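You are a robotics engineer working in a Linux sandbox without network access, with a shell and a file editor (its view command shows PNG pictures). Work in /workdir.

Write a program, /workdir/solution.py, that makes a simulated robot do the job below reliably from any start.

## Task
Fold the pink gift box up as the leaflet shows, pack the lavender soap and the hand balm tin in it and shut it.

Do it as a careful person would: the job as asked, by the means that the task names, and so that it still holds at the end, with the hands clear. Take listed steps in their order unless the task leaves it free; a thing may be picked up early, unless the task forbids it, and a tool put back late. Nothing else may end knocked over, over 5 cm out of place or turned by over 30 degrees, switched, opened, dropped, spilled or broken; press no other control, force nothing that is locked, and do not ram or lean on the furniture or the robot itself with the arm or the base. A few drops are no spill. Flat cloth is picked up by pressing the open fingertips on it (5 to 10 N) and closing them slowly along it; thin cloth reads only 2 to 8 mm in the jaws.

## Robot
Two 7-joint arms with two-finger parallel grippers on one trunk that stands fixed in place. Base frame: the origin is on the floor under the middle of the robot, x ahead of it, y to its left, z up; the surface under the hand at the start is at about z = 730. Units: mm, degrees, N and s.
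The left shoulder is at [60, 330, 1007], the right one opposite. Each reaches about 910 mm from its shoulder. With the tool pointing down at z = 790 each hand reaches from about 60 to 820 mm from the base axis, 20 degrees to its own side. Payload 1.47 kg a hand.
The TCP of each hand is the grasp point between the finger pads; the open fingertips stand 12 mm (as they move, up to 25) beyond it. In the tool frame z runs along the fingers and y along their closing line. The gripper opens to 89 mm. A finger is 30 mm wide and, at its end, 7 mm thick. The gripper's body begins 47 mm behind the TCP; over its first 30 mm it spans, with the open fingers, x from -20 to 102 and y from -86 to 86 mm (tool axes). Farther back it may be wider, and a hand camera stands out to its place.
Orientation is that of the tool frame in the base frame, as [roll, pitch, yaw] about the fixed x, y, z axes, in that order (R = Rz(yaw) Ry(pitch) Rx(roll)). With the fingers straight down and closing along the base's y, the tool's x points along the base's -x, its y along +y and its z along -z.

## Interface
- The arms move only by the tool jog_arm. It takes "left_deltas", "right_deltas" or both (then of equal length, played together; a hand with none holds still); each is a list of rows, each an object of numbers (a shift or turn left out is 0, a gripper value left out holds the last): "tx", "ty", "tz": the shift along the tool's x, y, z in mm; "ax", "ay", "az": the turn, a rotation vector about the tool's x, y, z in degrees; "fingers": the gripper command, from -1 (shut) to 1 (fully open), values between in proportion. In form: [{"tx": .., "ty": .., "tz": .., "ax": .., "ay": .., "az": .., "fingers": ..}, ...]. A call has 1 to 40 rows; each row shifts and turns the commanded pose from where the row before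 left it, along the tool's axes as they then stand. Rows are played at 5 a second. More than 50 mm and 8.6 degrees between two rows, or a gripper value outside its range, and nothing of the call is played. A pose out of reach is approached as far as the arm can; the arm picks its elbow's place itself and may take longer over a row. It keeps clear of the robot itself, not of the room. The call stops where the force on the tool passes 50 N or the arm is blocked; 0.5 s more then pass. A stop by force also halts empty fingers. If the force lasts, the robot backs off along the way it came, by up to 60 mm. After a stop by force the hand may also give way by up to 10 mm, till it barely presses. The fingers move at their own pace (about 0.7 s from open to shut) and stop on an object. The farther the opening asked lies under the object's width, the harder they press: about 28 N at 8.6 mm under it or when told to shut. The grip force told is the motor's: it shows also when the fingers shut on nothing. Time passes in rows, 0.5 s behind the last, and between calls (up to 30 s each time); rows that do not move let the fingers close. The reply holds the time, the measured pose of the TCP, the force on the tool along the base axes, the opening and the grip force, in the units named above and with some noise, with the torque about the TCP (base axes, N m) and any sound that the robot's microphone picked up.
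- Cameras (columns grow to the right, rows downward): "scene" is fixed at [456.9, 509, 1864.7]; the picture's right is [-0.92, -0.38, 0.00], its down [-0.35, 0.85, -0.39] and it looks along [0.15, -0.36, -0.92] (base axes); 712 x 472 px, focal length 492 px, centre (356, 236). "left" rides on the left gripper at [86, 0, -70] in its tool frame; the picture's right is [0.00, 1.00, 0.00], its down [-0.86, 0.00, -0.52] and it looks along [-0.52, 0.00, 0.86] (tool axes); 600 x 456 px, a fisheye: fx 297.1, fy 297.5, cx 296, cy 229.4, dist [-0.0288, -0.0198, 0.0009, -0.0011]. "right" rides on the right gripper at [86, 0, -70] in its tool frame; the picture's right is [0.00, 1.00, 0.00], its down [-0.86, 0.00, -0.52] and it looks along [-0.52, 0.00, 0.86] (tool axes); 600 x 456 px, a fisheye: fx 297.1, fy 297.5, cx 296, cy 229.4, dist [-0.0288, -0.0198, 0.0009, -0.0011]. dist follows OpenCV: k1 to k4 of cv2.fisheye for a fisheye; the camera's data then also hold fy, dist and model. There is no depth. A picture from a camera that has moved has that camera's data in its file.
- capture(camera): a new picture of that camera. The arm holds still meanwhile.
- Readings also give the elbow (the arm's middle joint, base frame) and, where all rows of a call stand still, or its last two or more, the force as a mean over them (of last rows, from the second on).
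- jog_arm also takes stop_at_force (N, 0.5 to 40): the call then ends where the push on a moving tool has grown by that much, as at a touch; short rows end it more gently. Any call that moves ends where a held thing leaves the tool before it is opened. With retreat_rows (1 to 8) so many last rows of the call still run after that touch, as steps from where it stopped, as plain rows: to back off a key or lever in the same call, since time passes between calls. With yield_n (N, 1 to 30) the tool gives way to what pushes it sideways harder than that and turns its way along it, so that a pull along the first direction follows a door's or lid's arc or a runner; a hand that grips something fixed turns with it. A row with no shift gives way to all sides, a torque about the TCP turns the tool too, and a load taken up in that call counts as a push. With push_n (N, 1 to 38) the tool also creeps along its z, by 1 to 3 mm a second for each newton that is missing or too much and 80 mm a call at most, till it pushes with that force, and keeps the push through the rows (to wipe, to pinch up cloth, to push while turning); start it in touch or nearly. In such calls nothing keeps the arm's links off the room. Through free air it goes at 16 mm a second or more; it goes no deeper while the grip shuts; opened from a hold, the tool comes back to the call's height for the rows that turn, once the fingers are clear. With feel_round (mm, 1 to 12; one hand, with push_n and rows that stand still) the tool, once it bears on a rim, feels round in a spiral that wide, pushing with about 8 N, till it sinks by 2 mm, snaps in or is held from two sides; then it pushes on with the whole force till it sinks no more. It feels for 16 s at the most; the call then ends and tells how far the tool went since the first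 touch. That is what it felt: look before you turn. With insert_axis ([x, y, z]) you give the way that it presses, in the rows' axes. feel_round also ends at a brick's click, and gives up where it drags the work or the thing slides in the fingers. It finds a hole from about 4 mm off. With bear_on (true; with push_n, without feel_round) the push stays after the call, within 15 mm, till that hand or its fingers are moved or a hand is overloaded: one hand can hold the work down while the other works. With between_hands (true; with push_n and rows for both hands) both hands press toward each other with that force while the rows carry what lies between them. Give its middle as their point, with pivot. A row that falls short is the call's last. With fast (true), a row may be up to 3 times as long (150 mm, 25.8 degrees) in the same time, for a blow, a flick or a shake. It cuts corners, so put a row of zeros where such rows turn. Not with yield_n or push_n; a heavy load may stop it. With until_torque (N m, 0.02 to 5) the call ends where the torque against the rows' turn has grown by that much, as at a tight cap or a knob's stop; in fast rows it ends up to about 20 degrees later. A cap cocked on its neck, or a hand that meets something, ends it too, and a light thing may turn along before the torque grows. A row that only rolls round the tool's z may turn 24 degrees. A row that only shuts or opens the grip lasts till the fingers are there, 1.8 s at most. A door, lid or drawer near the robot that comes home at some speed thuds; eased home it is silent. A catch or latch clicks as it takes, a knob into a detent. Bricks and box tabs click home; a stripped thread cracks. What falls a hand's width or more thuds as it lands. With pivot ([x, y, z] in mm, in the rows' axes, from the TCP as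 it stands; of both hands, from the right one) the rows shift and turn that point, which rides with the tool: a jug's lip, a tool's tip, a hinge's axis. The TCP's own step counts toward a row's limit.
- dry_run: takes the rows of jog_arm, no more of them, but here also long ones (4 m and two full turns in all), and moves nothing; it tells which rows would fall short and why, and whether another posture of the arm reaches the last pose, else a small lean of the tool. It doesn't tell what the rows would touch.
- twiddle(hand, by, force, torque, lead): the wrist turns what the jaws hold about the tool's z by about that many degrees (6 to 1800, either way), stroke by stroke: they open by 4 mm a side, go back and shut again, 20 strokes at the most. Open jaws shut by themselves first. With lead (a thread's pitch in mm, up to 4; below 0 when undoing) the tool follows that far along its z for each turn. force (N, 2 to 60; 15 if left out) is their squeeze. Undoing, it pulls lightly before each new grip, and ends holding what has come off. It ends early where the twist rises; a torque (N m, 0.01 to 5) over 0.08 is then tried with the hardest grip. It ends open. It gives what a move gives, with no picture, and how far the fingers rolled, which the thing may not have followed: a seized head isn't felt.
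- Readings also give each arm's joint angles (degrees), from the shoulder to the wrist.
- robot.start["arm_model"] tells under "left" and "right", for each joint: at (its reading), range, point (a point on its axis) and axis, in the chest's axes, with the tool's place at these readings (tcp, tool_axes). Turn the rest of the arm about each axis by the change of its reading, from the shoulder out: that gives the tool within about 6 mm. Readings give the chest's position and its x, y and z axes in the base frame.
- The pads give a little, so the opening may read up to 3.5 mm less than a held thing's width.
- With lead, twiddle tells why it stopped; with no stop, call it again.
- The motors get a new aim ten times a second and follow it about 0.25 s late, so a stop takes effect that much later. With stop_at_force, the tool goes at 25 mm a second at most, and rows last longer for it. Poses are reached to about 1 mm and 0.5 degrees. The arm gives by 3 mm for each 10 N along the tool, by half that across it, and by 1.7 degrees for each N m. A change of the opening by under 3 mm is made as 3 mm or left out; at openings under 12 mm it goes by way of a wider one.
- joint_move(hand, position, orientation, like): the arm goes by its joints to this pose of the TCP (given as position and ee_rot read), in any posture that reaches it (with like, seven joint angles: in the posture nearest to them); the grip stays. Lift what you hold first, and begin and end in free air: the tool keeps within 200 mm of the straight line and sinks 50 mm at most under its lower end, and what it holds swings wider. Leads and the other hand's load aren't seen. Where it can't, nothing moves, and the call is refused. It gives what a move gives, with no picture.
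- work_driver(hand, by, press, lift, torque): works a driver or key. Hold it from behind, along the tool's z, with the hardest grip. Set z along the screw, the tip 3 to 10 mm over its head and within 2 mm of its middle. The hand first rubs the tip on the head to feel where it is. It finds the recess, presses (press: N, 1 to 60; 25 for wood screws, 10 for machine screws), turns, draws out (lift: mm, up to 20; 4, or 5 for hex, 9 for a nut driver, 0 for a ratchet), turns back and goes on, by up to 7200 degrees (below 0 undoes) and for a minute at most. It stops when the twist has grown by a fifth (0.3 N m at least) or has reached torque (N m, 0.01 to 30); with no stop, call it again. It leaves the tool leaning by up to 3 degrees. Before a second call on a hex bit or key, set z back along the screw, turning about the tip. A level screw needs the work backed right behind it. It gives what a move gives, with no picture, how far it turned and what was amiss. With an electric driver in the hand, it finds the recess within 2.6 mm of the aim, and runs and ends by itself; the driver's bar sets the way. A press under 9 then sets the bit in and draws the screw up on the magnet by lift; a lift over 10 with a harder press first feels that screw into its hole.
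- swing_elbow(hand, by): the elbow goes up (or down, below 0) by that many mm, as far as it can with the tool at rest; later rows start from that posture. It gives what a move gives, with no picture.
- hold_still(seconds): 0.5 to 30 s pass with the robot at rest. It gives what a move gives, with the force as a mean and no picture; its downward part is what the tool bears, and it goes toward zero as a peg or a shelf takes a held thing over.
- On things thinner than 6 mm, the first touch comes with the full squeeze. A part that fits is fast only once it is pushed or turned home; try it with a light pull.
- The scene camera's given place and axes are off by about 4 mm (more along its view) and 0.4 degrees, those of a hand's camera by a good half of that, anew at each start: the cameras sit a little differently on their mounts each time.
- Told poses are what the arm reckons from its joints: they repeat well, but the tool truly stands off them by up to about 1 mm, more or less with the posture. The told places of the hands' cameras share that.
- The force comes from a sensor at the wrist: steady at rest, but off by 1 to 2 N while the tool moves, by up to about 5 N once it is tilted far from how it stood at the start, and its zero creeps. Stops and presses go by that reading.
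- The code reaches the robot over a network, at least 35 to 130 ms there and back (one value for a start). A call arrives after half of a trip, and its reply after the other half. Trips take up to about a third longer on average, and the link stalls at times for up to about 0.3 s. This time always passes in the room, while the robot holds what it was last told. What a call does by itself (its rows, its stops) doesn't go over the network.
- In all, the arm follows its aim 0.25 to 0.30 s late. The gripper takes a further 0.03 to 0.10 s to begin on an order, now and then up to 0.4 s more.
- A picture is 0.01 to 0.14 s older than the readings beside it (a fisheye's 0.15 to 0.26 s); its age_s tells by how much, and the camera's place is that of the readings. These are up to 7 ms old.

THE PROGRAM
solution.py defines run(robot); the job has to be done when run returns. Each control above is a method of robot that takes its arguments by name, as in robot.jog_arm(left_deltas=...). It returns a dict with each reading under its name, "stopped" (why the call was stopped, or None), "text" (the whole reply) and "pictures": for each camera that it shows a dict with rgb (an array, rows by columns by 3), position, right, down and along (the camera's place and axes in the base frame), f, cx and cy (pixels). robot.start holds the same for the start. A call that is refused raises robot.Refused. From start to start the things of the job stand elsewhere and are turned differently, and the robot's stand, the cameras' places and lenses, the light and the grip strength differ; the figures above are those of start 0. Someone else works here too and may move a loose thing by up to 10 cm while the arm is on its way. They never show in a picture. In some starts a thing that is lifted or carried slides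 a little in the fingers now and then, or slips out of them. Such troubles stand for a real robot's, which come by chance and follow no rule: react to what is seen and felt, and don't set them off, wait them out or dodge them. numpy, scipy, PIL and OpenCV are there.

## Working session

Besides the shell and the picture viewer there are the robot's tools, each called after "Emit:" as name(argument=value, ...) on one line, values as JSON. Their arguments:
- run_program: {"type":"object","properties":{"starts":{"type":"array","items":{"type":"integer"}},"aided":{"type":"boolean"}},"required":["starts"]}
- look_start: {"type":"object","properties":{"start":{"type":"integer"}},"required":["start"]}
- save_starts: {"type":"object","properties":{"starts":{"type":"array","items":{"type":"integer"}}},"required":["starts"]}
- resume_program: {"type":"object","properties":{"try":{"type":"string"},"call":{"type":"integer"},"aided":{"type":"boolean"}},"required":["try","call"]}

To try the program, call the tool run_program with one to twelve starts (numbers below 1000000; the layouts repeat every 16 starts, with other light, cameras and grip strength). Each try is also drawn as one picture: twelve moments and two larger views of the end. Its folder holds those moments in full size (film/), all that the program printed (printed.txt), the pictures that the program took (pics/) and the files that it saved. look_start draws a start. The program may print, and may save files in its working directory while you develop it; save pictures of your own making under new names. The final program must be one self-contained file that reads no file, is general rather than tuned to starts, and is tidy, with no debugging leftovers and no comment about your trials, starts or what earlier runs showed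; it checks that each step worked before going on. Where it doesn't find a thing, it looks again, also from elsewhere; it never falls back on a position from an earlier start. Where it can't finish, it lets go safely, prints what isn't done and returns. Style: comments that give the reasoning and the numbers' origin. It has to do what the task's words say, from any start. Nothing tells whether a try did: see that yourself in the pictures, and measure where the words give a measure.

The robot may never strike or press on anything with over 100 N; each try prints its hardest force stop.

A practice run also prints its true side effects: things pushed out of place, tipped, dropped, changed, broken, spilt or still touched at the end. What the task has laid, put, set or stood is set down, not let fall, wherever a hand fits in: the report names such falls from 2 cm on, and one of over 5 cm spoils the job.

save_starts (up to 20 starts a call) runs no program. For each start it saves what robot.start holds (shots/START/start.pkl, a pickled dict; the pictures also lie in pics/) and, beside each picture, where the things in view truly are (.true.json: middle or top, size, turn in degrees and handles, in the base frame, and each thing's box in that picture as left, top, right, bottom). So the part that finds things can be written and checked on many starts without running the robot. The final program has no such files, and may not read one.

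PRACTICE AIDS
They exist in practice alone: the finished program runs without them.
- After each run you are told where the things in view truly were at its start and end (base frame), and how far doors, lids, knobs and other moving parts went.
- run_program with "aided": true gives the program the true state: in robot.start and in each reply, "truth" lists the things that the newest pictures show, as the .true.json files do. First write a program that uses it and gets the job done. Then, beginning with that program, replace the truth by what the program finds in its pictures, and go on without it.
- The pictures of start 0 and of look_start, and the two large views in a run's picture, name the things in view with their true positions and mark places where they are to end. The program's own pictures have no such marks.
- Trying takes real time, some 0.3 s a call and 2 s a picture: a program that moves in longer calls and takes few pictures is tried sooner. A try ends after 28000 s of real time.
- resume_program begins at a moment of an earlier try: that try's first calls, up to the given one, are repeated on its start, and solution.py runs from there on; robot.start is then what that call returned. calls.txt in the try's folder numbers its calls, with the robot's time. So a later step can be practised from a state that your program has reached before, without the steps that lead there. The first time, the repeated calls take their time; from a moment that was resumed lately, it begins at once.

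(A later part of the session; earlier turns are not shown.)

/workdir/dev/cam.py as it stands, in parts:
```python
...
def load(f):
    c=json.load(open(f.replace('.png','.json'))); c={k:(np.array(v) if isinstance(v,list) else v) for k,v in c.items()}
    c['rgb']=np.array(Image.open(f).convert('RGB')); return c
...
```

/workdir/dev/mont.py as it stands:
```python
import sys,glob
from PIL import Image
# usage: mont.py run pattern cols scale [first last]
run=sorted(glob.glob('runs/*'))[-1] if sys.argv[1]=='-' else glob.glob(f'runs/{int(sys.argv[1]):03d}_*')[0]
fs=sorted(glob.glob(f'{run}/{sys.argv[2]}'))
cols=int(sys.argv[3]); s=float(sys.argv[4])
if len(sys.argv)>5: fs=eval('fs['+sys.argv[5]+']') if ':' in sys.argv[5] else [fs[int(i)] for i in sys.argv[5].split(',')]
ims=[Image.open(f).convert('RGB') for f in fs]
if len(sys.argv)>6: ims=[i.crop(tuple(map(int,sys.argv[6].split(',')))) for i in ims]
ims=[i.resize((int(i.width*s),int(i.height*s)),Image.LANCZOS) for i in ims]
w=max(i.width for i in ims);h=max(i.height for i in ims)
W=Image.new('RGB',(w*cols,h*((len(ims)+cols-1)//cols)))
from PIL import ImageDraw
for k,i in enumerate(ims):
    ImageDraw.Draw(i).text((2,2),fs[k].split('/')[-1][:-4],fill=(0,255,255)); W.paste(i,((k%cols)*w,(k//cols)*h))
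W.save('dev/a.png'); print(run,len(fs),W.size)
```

View /workdir/dev/a.png

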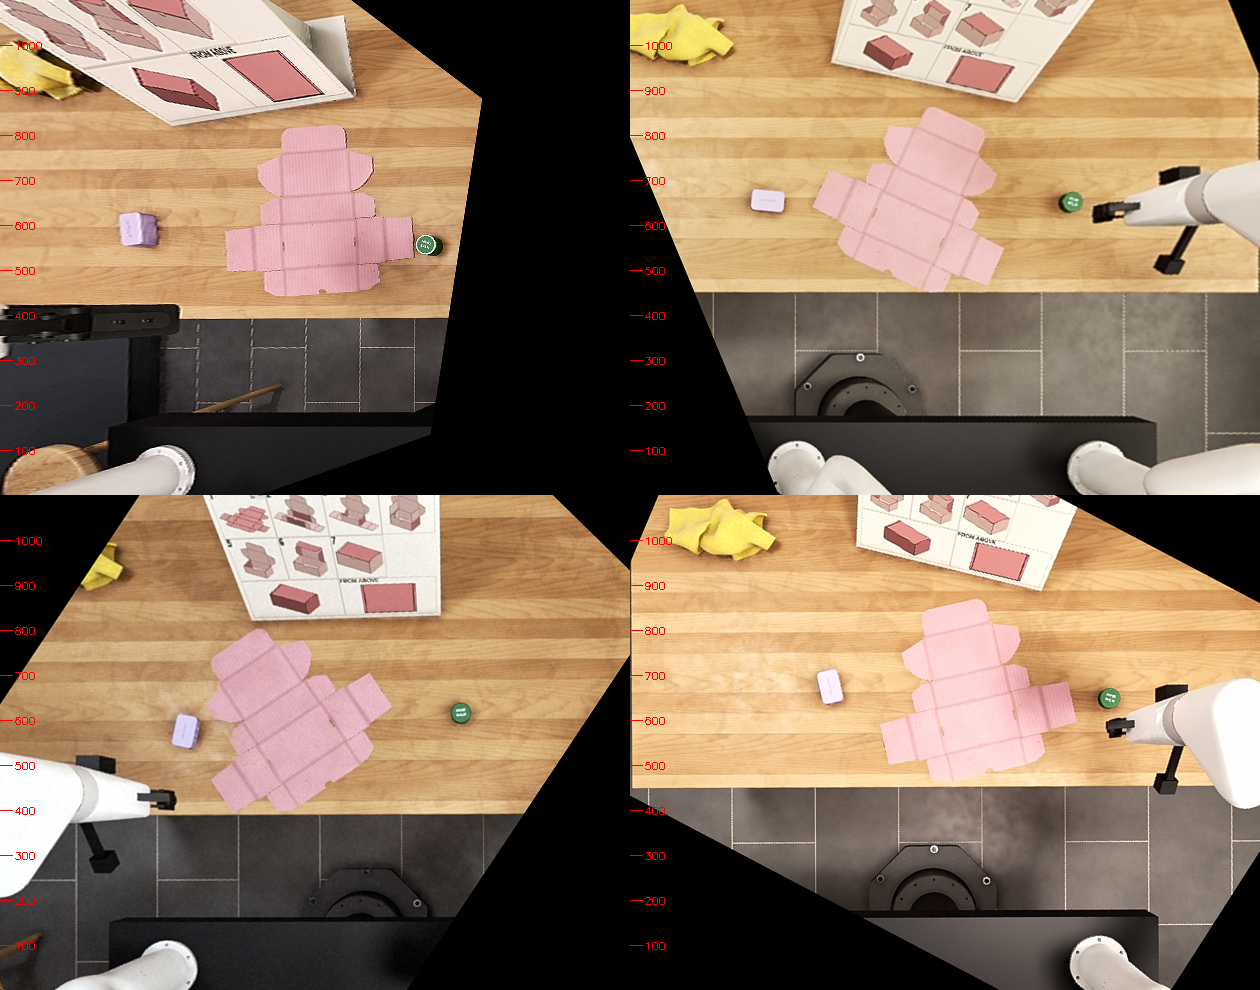

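```bash
cd /workdir
cat > dev/core.py <<'E'
import numpy as np
from scipy.spatial.transform import Rotation

HANDS = ("left", "right")
OTHER = {"left": "right", "right": "left"}
SIDE = {"left": 1.0, "right": -1.0}
UP = np.array([0.0, 0.0, 1.0])
TABLE = 730.0
TIP = 24.8
TIP_OPEN = 12.5
DOWN = np.diag([1.0, -1.0, -1.0])


class Trouble(Exception):
    pass


def vec(*a):
    return np.array(a, float)


def turn(axis, degrees):
    return Rotation.from_rotvec(np.radians(degrees) * np.asarray(axis, float)).as_matrix()


def heading(degrees):
    return vec(np.cos(np.radians(degrees)), np.sin(np.radians(degrees)), 0)


def azimuth(d):
    return np.degrees(np.arctan2(d[1], d[0]))


def wrap(degrees):
    return (degrees + 180) % 360 - 180


def sin(d):
    return np.sin(np.radians(d))


def cos(d):
    return np.cos(np.radians(d))


def tool(camera, toward=None, lean=0.0):
    R = turn(UP, azimuth(camera)) @ DOWN
    return R if toward is None else turn(np.cross(UP, toward), lean) @ R


def jaws(width):
    return float(np.clip(width / 44.4 - 1, -1, 1))


class Frame:
    def __init__(self, x, y, yaw, z=TABLE):
        self.o, self.yaw = vec(x, y, z), yaw
        self.u, self.v = heading(yaw), heading(yaw + 90)

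    def at(self, u, v, z):
        return self.o + u * self.u + v * self.v + z * UP

    def of(self, p):
        d = np.asarray(p) - self.o
        return np.stack([d @ self.u, d @ self.v, d[..., 2]], -1)


class Chain:
    def __init__(self, model, chest):
        self.at = np.array(model["at"], float)
        self.limits = np.array(model["range"], float)
        self.points = np.array(model["point"]) + chest
        axes = np.array(model["axis"], float)
        self.axes = axes / np.linalg.norm(axes, axis=1)[:, None]
        self.tcp = np.array(model["tcp"]) + chest
        self.tool = Rotation.from_matrix(np.array(model["tool_axes"]).T).as_matrix()

    def forward(self, q):
        turns = Rotation.from_rotvec(self.axes * np.radians(q - self.at)[:, None]).as_matrix()
        R, t, points, axes = np.eye(3), np.zeros(3), [], []
        for Ri, c, w in zip(turns, self.points, self.axes):
            points.append(R @ c + t)
            axes.append(R @ w)
            t, R = t + R @ (c - Ri @ c), R @ Ri
        return R @ self.tcp + t, R @ self.tool, np.array(points), np.array(axes)

    def solve(self, p, R, like=(10, 10, 0, 100, 0, 60, 0)):
        like, best = np.array(like, float), None
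        for roll in (-100, 0, 100):
            q = np.r_[like[:6], roll]
            for i in range(60):
                pq, Rq, points, axes = self.forward(q)
                e = np.r_[(p - pq) / 300, Rotation.from_matrix(R @ Rq.T).as_rotvec()]
                J = np.vstack([np.cross(axes, pq - points).T / 300, axes.T])
                Ji = J.T @ np.linalg.inv(J @ J.T + 1e-4 * np.eye(6))
                dq = Ji @ e + (np.eye(7) - Ji @ J) @ np.radians(like - q) * (0.3 if i < 52 else 0)
                dq *= min(1, 0.3 / max(np.abs(dq).max(), 1e-9))
                q = np.clip(q + np.degrees(dq), self.limits[:, 0] + 2, self.limits[:, 1] - 2)
            cost = 3e4 * np.linalg.norm(e) + np.abs(q - like).sum()
            if best is None or cost < best[0]:
                best = cost, q
        return best[1]


class Rig:
    def __init__(self, robot):
        self.robot, self.reply = robot, robot.start
        self.p, self.R, self.holding = {}, {}, set()
        self.chain = {h: Chain(robot.start["arm_model"][h], np.array(robot.start["chest position"])) for h in HANDS}
        for h in HANDS:
            self.sync(h)

    def position(self, h):
        return np.array(self.reply[h + "_position"], float)

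    def axes(self, h):
        return Rotation.from_euler("xyz", self.reply[h + "_ee_rot"], degrees=True).as_matrix()

    def force(self, h):
        return np.array(self.reply[h + "_wrist_force"], float)

    def opening(self, h):
        return self.reply[h + "_opening"]

    def tip(self, h, off=(0, 0, TIP)):
        return self.position(h) + self.axes(h) @ off

    def sync(self, h):
        self.p[h], self.R[h] = self.position(h), self.axes(h)

    def play(self, ways, step=40.0, swing=8.0, **options):
        """ways: for each hand a list of (position, axes[, fingers])."""
        rows = {h: [] for h in set(ways) | self.holding}
        now = {h: (self.p[h], self.R[h]) for h in rows}
        for k in range(len(next(iter(ways.values())))):
            goal = {h: ways[h][k] if h in ways else now[h] for h in rows}
            twist = {h: Rotation.from_matrix(now[h][1].T @ goal[h][1]).as_rotvec(degrees=True) for h in rows}
            n = max(max(np.linalg.norm(goal[h][0] - now[h][0]) / step, np.linalg.norm(twist[h]) / swing) for h in rows)
            n = max(1, int(np.ceil(n)))
            for h in rows:
                R, each = now[h][1], Rotation.from_rotvec(twist[h] / n, degrees=True).as_matrix()
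                for i in range(n):
                    row = dict(zip(("tx", "ty", "tz", "ax", "ay", "az"), map(float, [*R.T @ (goal[h][0] - now[h][0]) / n, *twist[h] / n])))
                    if i == 0 and len(goal[h]) > 2:
                        row["fingers"] = goal[h][2]
                    rows[h].append(row)
                    R = R @ each
                now[h] = goal[h][:2]
        for i in range(0, len(next(iter(rows.values()))), 40):
            self.reply = self.robot.jog_arm(**{h + "_deltas": r[i:i + 40] for h, r in rows.items()}, **options)
            if self.reply["stopped"]:
                break
        for h in rows:
            if self.reply["stopped"] and h in ways:
                self.sync(h)
            else:
                self.p[h], self.R[h] = now[h]
        return not self.reply["stopped"]

    def path(self, h, way, **options):
        return self.play({h: way}, **options)

    def go(self, h, p, R=None, fingers=None, **options):
        goal = (np.asarray(p, float), self.R[h] if R is None else R)
        return self.path(h, [goal if fingers is None else goal + (fingers,)], **options)

    def by(self, h, d, **options):
        return self.go(h, self.p[h] + d, **options)

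    def grip(self, h, fingers):
        return self.go(h, self.p[h], fingers=fingers)

    def feel(self, h, d, force=2.0, step=2.0):
        return not self.by(h, d, step=step, stop_at_force=force)

    def swing_to(self, h, p, R):
        like = self.chain[h].solve(p, R)
        self.reply = self.robot.joint_move(hand=h, position=[float(c) for c in p], like=like.tolist(),
                                           orientation=Rotation.from_matrix(R).as_euler("xyz", degrees=True).tolist())
        self.sync(h)


def tcp(point, R, off=(0, 0, TIP)):
    return point - R @ np.asarray(off, float), R
E
cat > dev/truth.py <<'E'
import pickle
np.set_printoptions(precision=1,suppress=True,linewidth=200)
def mkrig(robot):
    if 'arm_model' not in robot.start:
        s=pickle.load(open('/workdir/shots/5/start.pkl','rb')); robot.start['arm_model']=s['arm_model']; robot.start['chest position']=s['chest position']
    return Rig(robot)
def T(r,cams=()):
    d={t['name']:t for t in r.reply.get('truth',[])}
    for c in cams:
        for t in r.robot.capture(camera=c).get('truth',[]): d[t['name']]=t
    return d
def sh(n): return ''.join(w[0] for w in n.split()[3:]) if len(n.split())>4 else n.split()[-1]
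def ang(r,tag='',cams=(),only=None):
    d=T(r,cams); b=d.get('pink gift box',{})
    print(tag,b.get('centre'),b.get('yaw'),b.get('tilt'),' '.join(f"{sh(n)}={t['now']:.0f}" for n,t in sorted(d.items()) if 'now' in t and (abs(t['now'])>.5) and (only is None or sh(n) in only)))
    return d
def angs(r): 
    d=T(r); b=d.get('pink gift box',{})
    return f"{b.get('centre')} {b.get('yaw')} {b.get('tilt') or ''} "+' '.join(f"{sh(n)}={t['now']:.0f}" for n,t in sorted(d.items()) if 'now' in t and abs(t['now'])>.5)
def say(r,h,tag='',q=False,a=True):
    snd=[l for l in r.reply['text'].split('\n') if 'sound' in l.lower() or 'hear' in l.lower()]
    print(f"{tag} t={r.reply['time']:.0f} {h[0]} d={r.position(h)-r.p[h]} F={r.force(h)}"+(f" oF={r.force(OTHER[h])}" if OTHER[h] in r.holding else ''),(f"o={r.opening(h)} q={np.round(r.reply[h+'_joint angles']).astype(int).tolist()}" if q else ''),(r.reply['stopped'] or '')[:60],snd or '',angs(r) if a else '')
def tbox(r,cams=('scene',)):
    d=T(r,cams); b=d['pink gift box']; y=np.radians(b['yaw']+90)
    ref={'back wall':(51,0),'front wall':(-51,0),'left outer wall':(0,85.8),'right outer wall':(0,-85.8)}
    A=[(0,0)];Q=[b['centre'][:2]]
    for n,p in ref.items():
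        if 'pink gift box '+n in d: A.append(p);Q.append(d['pink gift box '+n]['pivot'][:2])
    A=np.array(A,float)@[1,1j];Q=np.array(Q)@[1,1j]
    k=np.sum((Q-Q.mean())*np.conj(A-A.mean()))+5000*np.exp(1j*y); k/=abs(k); c=Q.mean()-k*A.mean()
    return Frame(c.real,c.imag,np.degrees(np.angle(k)))
E
cat > dev/steps.py <<'E'
X, Y = vec(1, 0, 0), vec(0, 1, 0)


def home(h):
    return vec(450, 330 * SIDE[h], TABLE + 260), tool(X)


def go_home(rig, h):
    p, R = home(h)
    rig.path(h, [(vec(*rig.p[h][:2], max(rig.p[h][2], p[2] - 60)), rig.R[h]), (p, R)])


def press(rig, h, newtons):
    if not rig.feel(h, -25 * UP):
        raise Trouble("nothing under the fingers")
    rig.by(h, -newtons / 2.7 * UP)
    rig.holding.add(h)


def let_go(rig, h):
    rig.holding.discard(h)
    rig.sync(h)


def drag(rig, h, box, goal, u=0.0):
    spin = wrap(goal.yaw - box.yaw)
    # jaws along v; the camera's heading that keeps the wrist nearest to its middle
    start = min((box.yaw + k * 180 for k in range(-2, 3)), key=lambda a: abs(a + spin / 2 + SIDE[h] * 37))
    R = tool(heading(start))
    rig.path(h, [(vec(*box.at(u, 0, 0)[:2], rig.p[h][2]), R, 1.0), (box.at(u, 0, TIP_OPEN + 10), R)])
    press(rig, h, 14)
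    z = rig.p[h][2]
    way = []
    for t in np.linspace(0, 1, 13)[1:]:
        f = Frame(*(box.o + t * (goal.o - box.o))[:2], box.yaw + t * spin)
        way.append((vec(*f.at(u, 0, 0)[:2], z), tool(heading(start + t * spin))))
    rig.path(h, way, step=12, swing=4)
    say(rig, h, 'dragged', q=True)
    rig.by(h, 10 * UP, step=5)
    let_go(rig, h)
E
cat > dev/b.sh <<'E'
#!/bin/bash
cd /workdir; cat dev/core.py dev/truth.py dev/steps.py - > solution.py; python3 -m py_compile solution.py
E
chmod +x dev/b.sh
python3 -c "
import pickle; s=pickle.load(open('shots/5/start.pkl','rb')); print([k for k in s])"
dev/b.sh <<'E'
def run(robot):
    r=mkrig(robot); A,B='left','right'
    for h in HANDS: r.swing_to(h,*home(h))
    # park the tin
    d=T(r,['scene']); p=np.array(d['hand balm tin']['centre'])
    R=tool(-Y); r.go(B,p+60*UP,R); r.go(B,p+16*UP); r.grip(B,jaws(40)); say(r,B,'tin',q=True,a=False)
    r.by(B,3*UP); r.go(B,vec(500,-480,r.p[B][2])); r.by(B,-3*UP); r.grip(B,jaws(56)); go_home(r,B)
    box=tbox(r); goal=Frame(395+180,-50,90)
    drag(r,B,box,goal); go_home(r,B); r.play({h:[(r.p[h],r.R[h],-1.)] for h in HANDS})
    box=tbox(r); print(box.o,box.yaw)
    # lean limits on the bare table
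    for lean in(40,48,54,60):
        R=tool(X,-Y,lean); r.go(B,*tcp(vec(500,-250,760),R)); r.feel(B,-40*UP)
        print(lean,r.tip(B)[2]-6*sin(lean)-730,r.reply[B+'_joint angles'],r.reply[B+'_wrist_torque']); r.by(B,30*UP)
    go_home(r,B)
E
```

```text
['stopped', 'text', 'time', 'left_position', 'left_ee_rot', 'left_wrist_force', 'left_wrist_torque', 'left_opening', 'left_grip_force', 'left_joint angles', 'left_elbow', 'right_position', 'right_ee_rot', 'right_wrist_force', 'right_wrist_torque', 'right_opening', 'right_grip_force', 'right_joint angles', 'right_elbow', 'chest position', 'chest axes', 'pictures', 'arm_model']
```

Emit:
run_program(starts=[5], aided=true)

```text
start 5: the program ran to its end; ended at 64 s after 33 calls; force stops 0; side effects: none; picture: runs/014_start5/film.png
truly, at the start (base frame, mm): pink gift box middle [568.0, 11.0, 731.0], turned -86.0 degrees; lavender soap middle [601.0, 408.0, 739.0], turned 7.0 degrees; pink gift box inside top [572.0, 11.0, 732.0], turned -86.0 degrees; hand balm tin middle [562.0, -248.0, 739.0], turned -109.0 degrees; pink gift box right front ear middle [496.0, -100.0, 731.0], turned to -0.0 degrees (shut 90.0, open 0.0); pink gift box right inner wall middle [581.0, -172.0, 731.0], turned to -0.0 degrees (shut 90.0, open 0.0); pink gift box right wall top middle [579.0, -139.0, 731.0], turned to -0.0 degrees (shut 90.0, open 0.0); pink gift box right outer wall middle [577.0, -106.0, 731.0], turned to -0.0 degrees (shut 90.0, open 0.0); pink gift box front wall middle [487.0, 5.0, 731.0], turned to 0.0 degrees (shut 90.0, open 0.0); pink gift box right back ear middle [656.0, -89.0, 731.0], turned to 0.0 degrees (shut 90.0, open 0.0); pink gift box left front ear middle [481.0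, 111.0, 731.0], turned to -0.0 degrees (shut 90.0, open 0.0); pink gift box back wall middle [650.0, 16.0, 731.0], turned to -0.0 degrees (shut 90.0, open 0.0); pink gift box right lid wing middle [739.0, -78.0, 731.0], turned to 0.0 degrees (shut 90.0, open 0.0); pink gift box left outer wall middle [560.0, 128.0, 731.0], turned to -0.0 degrees (shut 90.0, open 0.0)
truly, at the end (base frame, mm): pink gift box middle [566.0, -41.0, 731.0], turned -74.0 degrees; lavender soap middle [601.0, 408.0, 739.0], turned 7.0 degrees; pink gift box inside top [570.0, -40.0, 732.0], turned -74.0 degrees; hand balm tin middle [499.0, -480.0, 739.0], turned -109.0 degrees; pink gift box right front ear middle [519.0, -165.0, 731.0], turned to 0.0 degrees (shut 90.0, open 0.0); pink gift box right inner wall middle [618.0, -216.0, 731.0], turned to 0.0 degrees (shut 90.0, open 0.0); pink gift box left inner wall middle [514.0, 135.0, 731.0], turned to 0.0 degrees (shut 90.0, open 0.0); pink gift box right wall top middle [609.0, -185.0, 731.0], turned to 0.0 degrees (shut 90.0, open 0.0); pink gift box right outer wall middle [599.0, -153.0, 731.0], turned to 0.0 degrees (shut 90.0, open 0.0); pink gift box left wall top middle [523.0, 103.0, 731.0], turned to 0.0 degrees (shut 90.0, open 0.0); pink gift box front wall middle [488.0, -64.0, 731.0], turned to 0.0 degrees (shut 90.0, open 0.0); pink gift box left outer wall middle [533.0, 72.0, 731.0], turned to 0.0 degrees (shut 90.0, open 0.0); pink gift box left front ear middle [459.0, 38.0, 731.0], turned to 0.0 degrees (shut 90.0, open 0.0); pink gift box left back ear middle [613.0, 83.0, 731.0], turned to 0.0 degrees (shut 90.0, open 0.0); pink gift box right back ear middle [673.0, -119.0, 731.0], turned to 0.0 degrees (shut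 90.0, open 0.0); pink gift box left lid wing middle [694.0, 102.0, 731.0], turned to 0.0 degrees (shut 90.0, open 0.0)
truly, parts that move: pink gift box right front ear turns from 90 (shut) to 0 (open) degrees: -0 at the start, -0 to -0 on the way, 0 at the end; pink gift box right inner wall turns from 90 (shut) to 0 (open) degrees: -0 at the start, -0 to -0 on the way, 0 at the end; pink gift box right wall top turns from 90 (shut) to 0 (open) degrees: -0 at the start, -0 to -0 on the way, 0 at the end; pink gift box right outer wall turns from 90 (shut) to 0 (open) degrees: -0 at the start, -0 to -0 on the way, 0 at the end; pink gift box front wall turns from 90 (shut) to 0 (open) degrees: 0 at the start, 0 to 0 on the way, 0 at the end; pink gift box right back ear turns from 90 (shut) to 0 (open) degrees: 0 at the start, 0 to 0 on the way, 0 at the end; pink gift box left front ear turns from 90 (shut) to 0 (open) degrees: -0 at the start, -0 to -0 on the way, 0 at the end; pink gift box back wall turns from 90 (shut) to 0 (open) degrees: -0 at the start, -0 to -0 on the way, -0 at the end
tin t=12 r d=[-1.   0.8  0.1] F=[ 0.  -0.1  0. ] o=44.8 q=[10, 27, -1, 120, 1, 34, 98]   
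dragged t=33 r d=[1.1 2.9 4.9] F=[-0.2  1.9  6.2] o=89.2 q=[5, 44, 28, 98, -27, 45, -44]   [567.0, -39.0, 731.0] -74.0  
[566.  -40.7 730. ] 16.177091605790128
40 -1.5708714266443167 [-23.3, 26.4, 16.9, 128.2, 49.7, 44.7, -49.7] [0.0, -0.03, 0.0]
48 -1.053206891562695 [-27.1, 30.1, 16.9, 125.8, 52.9, 51.1, -55.4] [0.03, -0.02, 0.02]
54 -0.0010332885622119647 [-29.6, 33.4, 16.7, 123.4, 53.9, 56.4, -58.1] [0.02, -0.04, -0.02]
60 7.00386646356867 [-32.2, 36.3, 16.9, 121.1, 54.9, 62.1, -60.7] [0.04, -0.04, -0.01]
```

```bash
cd /workdir; cat runs/014_start5/calls.txt | cut -c1-110 | head -24
python3 - <<'E'
s=open('dev/steps.py').read()
s=s.replace('''    rig.by(h, -newtons / 2.7 * UP)
''','''    for _ in range(6):
        missing = newtons - rig.force(h)[2]
        if missing < 1.5:
            break
        rig.by(h, -missing / 3 * UP)
''').replace("def drag(rig, h, box, goal, u=0.0):","def drag(rig, h, box, goal, u=0.0, n=20):").replace("press(rig, h, 14)","press(rig, h, n); say(rig,h,'pressed',q=True); print(rig.reply[h+'_wrist_torque'])")
s=s.replace("    rig.path(h, way, step=12, swing=4)\n    say(rig, h, 'dragged', q=True)","    for i in range(0,12,3):\n        rig.path(h, way[i:i+3], step=12, swing=4); say(rig, h, 'dragged'); print(rig.reply[h+'_wrist_torque'])")
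open('dev/steps.py','w').write(s)
E
dev/b.sh <<'E'
def run(robot):
    r=mkrig(robot); A,B='left','right'
    for n in(15,30):
        box=tbox(r); goal=Frame(395+180,-50,90)
        drag(r,B,box,goal,n=n); r.by(B,40*UP)
E
```

```text
1 3.3 s joint_move
2 6.9 s joint_move
3 6.9 s capture
4 10.1 s jog_arm
5 11.0 s jog_arm
6 12.4 s jog_arm
7 13.2 s jog_arm
8 15.2 s jog_arm
9 15.9 s jog_arm
10 16.9 s jog_arm
11 20.9 s jog_arm
12 20.9 s capture
13 24.9 s jog_arm
14 26.9 s jog_arm
15 27.7 s jog_arm
16 33.0 s jog_arm
17 34.2 s jog_arm
18 38.2 s jog_arm
19 39.7 s jog_arm
20 39.8 s capture
21 41.6 s jog_arm
22 45.3 s jog_arm
23 46.1 s jog_arm
24 47.0 s jog_arm
```

Emit:
resume_program(try="014_start5", call=11, aided=true)

```text
start 5: the program ran to its end; ended at 59 s after 28 calls; force stops 0; side effects: none; picture: runs/015_start5/film.png
truly, at the start (base frame, mm): pink gift box middle [568.0, 11.0, 731.0], turned -86.0 degrees; lavender soap middle [601.0, 408.0, 739.0], turned 7.0 degrees; pink gift box inside top [572.0, 11.0, 732.0], turned -86.0 degrees; hand balm tin middle [562.0, -248.0, 739.0], turned -109.0 degrees; pink gift box right front ear middle [496.0, -100.0, 731.0], turned to -0.0 degrees (shut 90.0, open 0.0); pink gift box right inner wall middle [581.0, -172.0, 731.0], turned to -0.0 degrees (shut 90.0, open 0.0); pink gift box right wall top middle [579.0, -139.0, 731.0], turned to -0.0 degrees (shut 90.0, open 0.0); pink gift box right outer wall middle [577.0, -106.0, 731.0], turned to -0.0 degrees (shut 90.0, open 0.0); pink gift box front wall middle [487.0, 5.0, 731.0], turned to 0.0 degrees (shut 90.0, open 0.0); pink gift box right back ear middle [656.0, -89.0, 731.0], turned to 0.0 degrees (shut 90.0, open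 0.0); pink gift box left front ear middle [481.0, 111.0, 731.0], turned to -0.0 degrees (shut 90.0, open 0.0); pink gift box back wall middle [650.0, 16.0, 731.0], turned to -0.0 degrees (shut 90.0, open 0.0); pink gift box right lid wing middle [739.0, -78.0, 731.0], turned to 0.0 degrees (shut 90.0, open 0.0); pink gift box left outer wall middle [560.0, 128.0, 731.0], turned to -0.0 degrees (shut 90.0, open 0.0)
truly, at the end (base frame, mm): pink gift box middle [570.0, -38.0, 731.0], turned -74.0 degrees; lavender soap middle [601.0, 408.0, 739.0], turned 7.0 degrees; pink gift box inside top [574.0, -37.0, 732.0], turned -74.0 degrees; hand balm tin middle [499.0, -480.0, 739.0], turned -109.0 degrees; pink gift box back wall middle [648.0, -15.0, 731.0], turned to -0.0 degrees (shut 90.0, open 0.0); pink gift box front wall middle [491.0, -61.0, 731.0], turned to 0.1 degrees (shut 90.0, open 0.0); pink gift box right outer wall middle [603.0, -150.0, 731.0], turned to 0.1 degrees (shut 90.0, open 0.0); pink gift box right back ear middle [677.0, -117.0, 731.0], turned to 0.1 degrees (shut 90.0, open 0.0); pink gift box right front ear middle [523.0, -162.0, 731.0], turned to 0.0 degrees (shut 90.0, open 0.0); pink gift box left outer wall middle [537.0, 74.0, 731.0], turned to 0.0 degrees (shut 90.0, open 0.0); pink gift box right wall top middle [612.0, -182.0, 731.0], turned to -0.0 degrees (shut 90.0, open 0.0); pink gift box left back ear middle [617.0, 86.0, 731.0], turned to 0.1 degrees (shut 90.0, open 0.0); pink gift box left front ear middle [463.0, 41.0, 731.0], turned to 0.1 degrees (shut 90.0, open 0.0); pink gift box lid middle [726.0, 8.0, 731.0], turned to -0.0 degrees (shut 90.0, open 0.0); pink gift box left wall top middle [527.0, 106.0, 731.0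], turned to 0.0 degrees (shut 90.0, open 0.0); pink gift box right inner wall middle [622.0, -213.0, 731.0], turned to -0.0 degrees (shut 90.0, open 0.0)
truly, parts that move: pink gift box right front ear turns from 90 (shut) to 0 (open) degrees: -0 at the start, -0 to -0 on the way, 0 at the end; pink gift box right inner wall turns from 90 (shut) to 0 (open) degrees: -0 at the start, -0 to -0 on the way, -0 at the end; pink gift box right wall top turns from 90 (shut) to 0 (open) degrees: -0 at the start, -0 to -0 on the way, -0 at the end; pink gift box right outer wall turns from 90 (shut) to 0 (open) degrees: -0 at the start, -0 to 0.3 on the way, 0.1 at the end; pink gift box front wall turns from 90 (shut) to 0 (open) degrees: 0 at the start, 0 to 0.1 on the way, 0.1 at the end; pink gift box right back ear turns from 90 (shut) to 0 (open) degrees: 0 at the start, 0 to 0.1 on the way, 0.1 at the end; pink gift box left front ear turns from 90 (shut) to 0 (open) degrees: -0 at the start, -0 to 0.1 on the way, 0.1 at the end; pink gift box back wall turns from 90 (shut) to 0 (open) degrees: -0 at the start, -0 to -0 on the way, -0 at the end
pressed t=30 r d=[1.1 1.4 9.2] F=[-4.3 -2.8 13.6] o=89.2 q=[24, 45, 12, 91, -12, 45, 37]   [570.0, 12.0, 731.0] -86.0  
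[-0.14, 0.1, -0.01]
dragged t=32 r d=[2.8 4.9 8.7] F=[-0.5  2.4 10.5]    [566.0, 2.0, 731.0] -83.0  
[0.22, 0.12, -0.23]
dragged t=34 r d=[2.5 5.  8.9] F=[ 1.1  3.9 10.7]    [563.0, -14.0, 731.0] -80.0  
[0.08, 0.28, -0.19]
dragged t=36 r d=[2.  4.7 7.4] F=[-0.5  3.2  9.5]    [563.0, -28.0, 731.0] -76.0  
[0.05, 0.16, -0.2]
dragged t=38 r d=[1.3 3.3 5.1] F=[-0.3  1.8  6.5]    [565.0, -34.0, 731.0] -74.0  
[0.01, 0.03, -0.11]
pressed t=49 r d=[ 2.4  2.5 17.8] F=[-10.2  -5.3  29.9] o=89.6 q=[18, 41, 14, 99, -14, 41, 24]   [568.0, -34.0, 731.0] -74.0  
[-0.39, 0.16, -0.09]
dragged t=51 r d=[ 3.5  7.2 14.3] F=[-2.7  2.7 20.1]    [568.0, -34.0, 731.0] -74.0  
[0.02, 0.16, -0.36]
dragged t=53 r d=[1.8 5.9 9.8] F=[-0.9  3.6 13.6]    [568.0, -34.0, 731.0] -74.0  
[-0.01, 0.12, -0.19]
dragged t=54 r d=[1.  4.  6.2] F=[-1.2  2.8  8.9]    [569.0, -36.0, 731.0] -74.0  
[0.03, 0.07, -0.13]
dragged t=56 r d=[0.2 3.1 5.6] F=[-1.3  2.3  8. ]    [570.0, -37.0, 731.0] -74.0  
[0.02, 0.02, -0.04]
```

```bash
cd /workdir; ls runs/015_start5/film; python3 dev/mont.py - 'film/*.png' 3 2 6:12 260,160,470,340
```

```text
00_0s.png
01_7s.png
02_12s.png
03_21s.png
04_21s.png
05_27s.png
06_39s.png
07_40s.png
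08_45s.png
09_51s.png
10_56s.png
11_59s.png
runs/015_start5 6 (1260, 720)
```

View /workdir/dev/a.png

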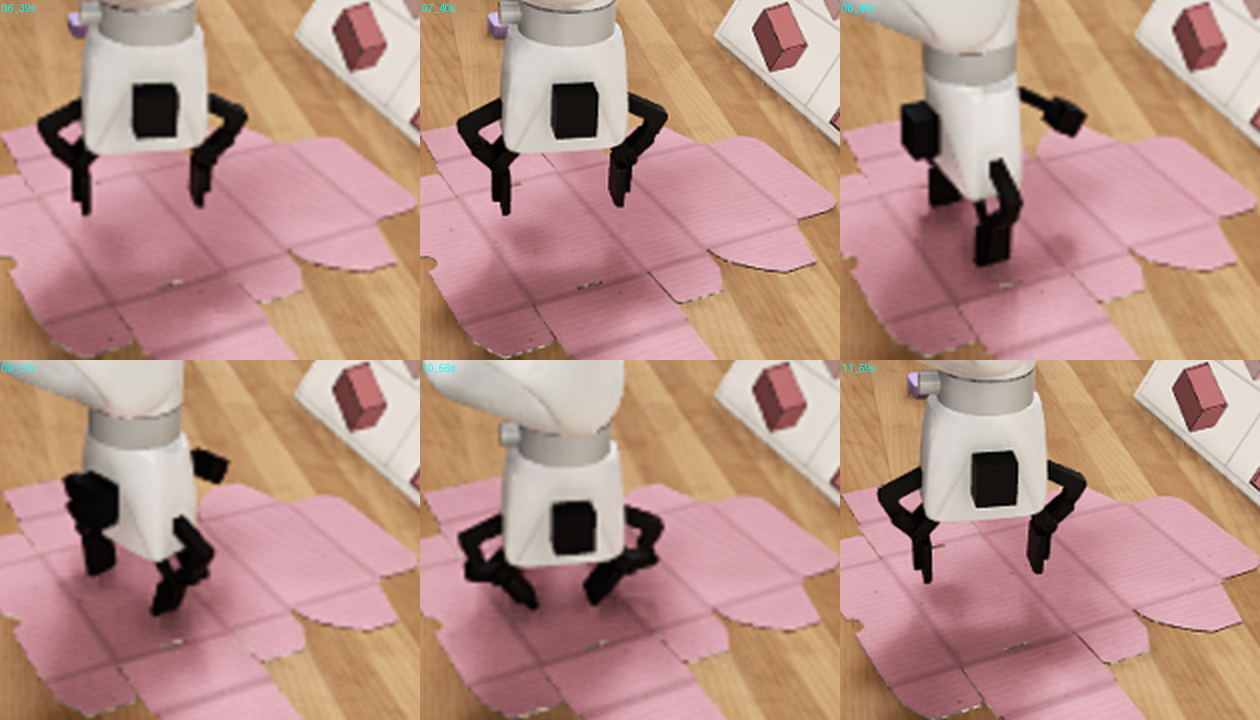

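```bash
cd /workdir
python3 - <<'E'
s=open('dev/steps.py').read()
s=s[:s.index('def drag(')]+'''SPOTS = [(u, v) for u in (-85, 0, 82, 180) for v in (-55, 0, 55)] + [(0, v) for v in (-180, -118, 118, 180)]


def drag(rig, box, goal):
    spin = wrap(goal.yaw - box.yaw)
    way = [Frame(*(box.o + t * (goal.o - box.o))[:2], box.yaw + t * spin) for t in np.linspace(0, 1, 13)]
    track = {s: np.array([f.at(*s, 0) for f in way]) for s in SPOTS}
    def fit(s, h):
        p = track[s]
        return min(p[:, 0].min() - EDGE - 30, 660 - np.linalg.norm(p[:, :2] - (60, 330 * SIDE[h]), axis=1).max())
    pair = max(((a, b) for a in SPOTS for b in SPOTS if fit(a, "left") > 0 and fit(b, "right") > 0),
               key=lambda ab: (track[ab[0]] - track[ab[1]])[:, 1].min())
    spot = dict(zip(HANDS, pair)); print(spot)
    R = tool(heading(-spin / 2))
    rig.play({h: [(track[spot[h]][0] + 150 * UP, R, -1.0), (track[spot[h]][0] + (TIP + 10) * UP, R)] for h in HANDS})
    for h in HANDS:
        press(rig, h, 9); say(rig,h,'pressed')
    rig.play({h: [(vec(*p[:2], rig.p[h][2]), turn(UP, f.yaw - box.yaw) @ R) for p, f in zip(track[spot[h]], way)] for h in HANDS}, step=12, swing=4)
    say(rig, h, 'dragged', q=True)
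    rig.play({h: [(rig.p[h] + 15 * UP, rig.R[h])] for h in HANDS}, step=5)
    rig.holding.clear()
'''
open('dev/steps.py','w').write(s)
E
dev/b.sh <<'E'
EDGE=395
def run(robot):
    r=mkrig(robot); A,B='left','right'
    box=tbox(r); goal=Frame(395+180,-50,90)
    drag(r,box,goal)
    for h in HANDS: go_home(r,h)
    box=tbox(r); print(box.o,box.yaw)
    # holder in line on the base
    v=30
    R=tool(-box.v,box.u,40); r.path(A,[tcp(box.at(35,v,80),R),tcp(box.at(35,v,15),R)]); press(r,A,28); say(r,A,'hold',q=True)
    R=tool(-box.v); r.path(B,[tcp(box.at(-125,v,80),R),tcp(box.at(-125,v,10),R)]); r.feel(B,-15*UP); say(r,B,'table'); print(box.of(r.tip(B)))
    r.feel(B,12*box.u,force=3,step=1); say(r,B,'edge'); print(box.of(r.tip(B)))
    p0=r.p[B].copy(); r.by(B,3*box.u); say(r,B,'pre')
    for a in(10,20,30,40,50):
        r.path(B,[(p0+box.u*(61-58*cos(b))+UP*58*sin(b)*1.0,R) for b in(a-5,a)]); say(r,B,f'a{a}')
    r.by(B,-30*box.u); say(r,B,'off')
E
```

```text
(no output)
```

Emit:
resume_program(try="014_start5", call=11, aided=true)

```text
start 5: the program ran to its end; ended at 74 s after 32 calls; force stops 0; side effects: gift box is still touched; picture: runs/016_start5/film.png
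truly, at the start (base frame, mm): pink gift box middle [568.0, 11.0, 731.0], turned -86.0 degrees; lavender soap middle [601.0, 408.0, 739.0], turned 7.0 degrees; pink gift box inside top [572.0, 11.0, 732.0], turned -86.0 degrees; hand balm tin middle [562.0, -248.0, 739.0], turned -109.0 degrees; pink gift box right front ear middle [496.0, -100.0, 731.0], turned to -0.0 degrees (shut 90.0, open 0.0); pink gift box right inner wall middle [581.0, -172.0, 731.0], turned to -0.0 degrees (shut 90.0, open 0.0); pink gift box right wall top middle [579.0, -139.0, 731.0], turned to -0.0 degrees (shut 90.0, open 0.0); pink gift box right outer wall middle [577.0, -106.0, 731.0], turned to -0.0 degrees (shut 90.0, open 0.0); pink gift box front wall middle [487.0, 5.0, 731.0], turned to 0.0 degrees (shut 90.0, open 0.0); pink gift box right back ear middle [656.0, -89.0, 731.0], turned to 0.0 degrees (shut 90.0, open 0.0); pink gift box left front ear middle [481.0, 111.0, 731.0], turned to -0.0 degrees (shut 90.0, open 0.0); pink gift box back wall middle [650.0, 16.0, 731.0], turned to -0.0 degrees (shut 90.0, open 0.0); pink gift box right lid wing middle [739.0, -78.0, 731.0], turned to 0.0 degrees (shut 90.0, open 0.0); pink gift box left outer wall middle [560.0, 128.0, 731.0], turned to -0.0 degrees (shut 90.0, open 0.0)
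truly, at the end (base frame, mm): pink gift box middle [577.0, -51.0, 731.0], turned -7.0 degrees; lavender soap middle [601.0, 408.0, 739.0], turned 7.0 degrees; pink gift box inside top [577.0, -47.0, 732.0], turned -7.0 degrees; hand balm tin middle [499.0, -480.0, 739.0], turned -109.0 degrees; pink gift box back wall middle [587.0, 31.0, 731.0], turned to 0.0 degrees (shut 90.0, open 0.0); pink gift box left back ear middle [482.0, 42.0, 731.0], turned to 0.1 degrees (shut 90.0, open 0.0); pink gift box front wall middle [566.0, -132.0, 731.0], turned to 0.0 degrees (shut 90.0, open 0.0); pink gift box left outer wall middle [461.0, -36.0, 731.0], turned to 0.0 degrees (shut 90.0, open 0.0); pink gift box left front ear middle [462.0, -117.0, 731.0], turned to 0.0 degrees (shut 90.0, open 0.0); pink gift box lid middle [598.0, 111.0, 731.0], turned to -0.0 degrees (shut 90.0, open 0.0); pink gift box left wall top middle [428.0, -31.0, 731.0], turned to -0.0 degrees (shut 90.0, open 0.0); pink gift box left lid wing middle [498.0, 124.0, 731.0], turned to 0.0 degrees (shut 90.0, open 0.0); pink gift box right back ear middle [692.0, 15.0, 731.0], turned to 0.1 degrees (shut 90.0, open 0.0); pink gift box right outer wall middle [693.0, -66.0, 731.0], turned to 0.0 degrees (shut 90.0, open 0.0); pink gift box right front ear middle [671.0, -144.0, 731.0], turned to 0.0 degrees (shut 90.0, open 0.0); pink gift box left inner wall middle [395.0, -27.0, 731.0], turned to -0.0 degrees (shut 90.0, open 0.0)
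truly, parts that move: pink gift box right front ear turns from 90 (shut) to 0 (open) degrees: -0 at the start, -0 to -0 on the way, 0 at the end; pink gift box right inner wall turns from 90 (shut) to 0 (open) degrees: -0 at the start, -0 to -0 on the way, -0 at the end; pink gift box right wall top turns from 90 (shut) to 0 (open) degrees: -0 at the start, -0 to -0 on the way, 0 at the end; pink gift box right outer wall turns from 90 (shut) to 0 (open) degrees: -0 at the start, -0 to -0 on the way, 0 at the end; pink gift box front wall turns from 90 (shut) to 0 (open) degrees: 0 at the start, 0 to 0 on the way, 0 at the end; pink gift box right back ear turns from 90 (shut) to 0 (open) degrees: 0 at the start, 0 to 0.1 on the way, 0.1 at the end; pink gift box left front ear turns from 90 (shut) to 0 (open) degrees: -0 at the start, -0 to -0 on the way, 0 at the end; pink gift box back wall turns from 90 (shut) to 0 (open) degrees: -0 at the start, -0 to -0 on the way, 0 at the end
{'left': (82, 55), 'right': (-85, -55)}
pressed t=31 l d=[ 0.7 -0.1  5.7] F=[-3.4  1.9  9.1]    [569.0, 11.0, 731.0] -86.0  
pressed t=35 r d=[0.1 0.  3.7] F=[-3.5 -2.4  8.1] oF=[-0.1  0.2  2.1]    [569.0, 11.0, 731.0] -86.0  
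dragged t=40 r d=[-0.7 -0.5  3.7] F=[-3.2 -1.   7.7] oF=[1.  1.2 5. ] o=0.0 q=[-3, 44, 26, 94, -25, 47, -9]   [574.0, -48.0, 731.0] -7.0  
[574.  -48.3 730. ] 83.09823045764281
hold t=59 l d=[ 1.7 -0.9 15.7] F=[-8.6  4.5 27.1] o=0.0 q=[31, 39, -9, 105, 70, 47, -38]   [576.0, -50.0, 731.0] -7.0  
table t=63 r d=[0. 0. 0.] F=[-0.1 -0.1  0.1] oF=[-1.1  0.7  2.3]  stopped in row 4 (left hand): the force on the tool changed   [577.0, -51.0, 731.0] -7.0  
[-125.5   29.9    6.2]
edge t=67 r d=[-0.7  0.8  0.3] F=[ 0.  -0.1  0.2] oF=[-1.2  0.5  2.8]    [577.0, -51.0, 731.0] -7.0  
[-112.8   30.7    6.5]
pre t=68 r d=[-0.8  0.  -0.3] F=[ 0.1  0.1 -0.1] oF=[-1.5  0.7  3.2]    [577.0, -51.0, 731.0] -7.0  
a10 t=69 r d=[-1.   0.8  0.2] F=[ 0.2  0.  -0.1] oF=[-0.4  0.2  2.4]    [577.0, -51.0, 731.0] -7.0  
a20 t=70 r d=[-1.2  0.6  0.1] F=[ 0.  -0.2  0.2] oF=[-0.8  0.   2.6]    [577.0, -51.0, 731.0] -7.0  
a30 t=71 r d=[-1.   0.4  0.1] F=[-0.1 -0.2  0. ] oF=[-0.9  0.1  2.8]    [577.0, -51.0, 731.0] -7.0  
a40 t=72 r d=[-1.1  0.1  0. ] F=[0.1 0.  0. ] oF=[-0.9  0.2  2.7]    [577.0, -51.0, 731.0] -7.0  
a50 t=73 r d=[-0.8 -0.4  0.2] F=[-0.1  0.   0. ] oF=[-1.   0.2  2.9]    [577.0, -51.0, 731.0] -7.0  
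off t=74 r d=[-0.9  0.9 -0. ] F=[-0.4  0.2 -0.1] oF=[-0.9  0.3  2.8]    [577.0, -51.0, 731.0] -7.0
```

```bash
cd /workdir
python3 - <<'E'
s=open('dev/core.py').read()
s=s.replace('''        self.p, self.R, self.holding = {}, {}, set()
''','''        self.p, self.R, self.holding = {}, {}, set()
        self.zero = {h: np.zeros(3) for h in HANDS}
''').replace('''        return np.array(self.reply[h + "_wrist_force"], float)
''','''        return np.array(self.reply[h + "_wrist_force"], float) - self.zero[h]

    def tare(self, h):
        self.zero[h] = self.zero[h] + self.force(h)
''')
open('dev/core.py','w').write(s)
s=open('dev/steps.py').read()
a=s.index('def press('); b=s.index('def let_go')
s=s[:a]+'''def land(rig, h):
    rig.tare(h)
    if not rig.feel(h, -25 * UP):
        raise Trouble("nothing under the fingers")


def press(rig, hands, newtons):
    rig.holding.update(hands)
    for _ in range(10):
        miss = {h: rig.force(h) - newtons * UP for h in hands}
        if all(np.linalg.norm(m) < 1 + newtons / 15 for m in miss.values()):
            break
        rig.play({h: [(rig.p[h] + np.clip(miss[h] / (4, 4, 2.5), -3.5, 3.5), rig.R[h])] for h in hands})


'''+s[b:]
s=s.replace('''        press(rig, h, 9); say(rig,h,'pressed')
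''','''        land(rig, h)
    press(rig, HANDS, 10); say(rig,h,'pressed')
''')
open('dev/steps.py','w').write(s)
E
dev/b.sh <<'E'
EDGE=395
def run(robot):
    r=mkrig(robot); A,B='left','right'
    box=tbox(r); goal=Frame(395+180,-50,90)
    drag(r,box,goal)
    for h in HANDS: go_home(r,h)
    box=tbox(r); print(box.o,box.yaw)
    v=30
    RA=tool(-box.v,box.u,40); R=tool(-box.v)
    r.play({A:[tcp(box.at(35,v,80),RA),tcp(box.at(35,v,15),RA)],B:[tcp(box.at(-120,v,80),R),tcp(box.at(-120,v,10),R)]})
    land(r,A); land(r,B); print(box.of(r.tip(B)))
    press(r,[A],28); say(r,A,'hold',q=True)
    r.by(B,-.7*UP); say(r,B,'down')
    for i in range(10):
        r.by(B,1.5*box.u); say(r,B,'in')
        if r.force(B)@box.u<-8: break
    e=r.tip(B); print(box.of(e))
    p0=r.p[B].copy()
    for a in(10,20,30,40,50):
        r.path(B,[(p0+box.u*61*(1-cos(b))+UP*(61-2)*sin(b),R) for b in(a-5,a)]); say(r,B,f'a{a}')
    r.by(B,-30*box.u); say(r,B,'off')
E
```

```text
(no output)
```

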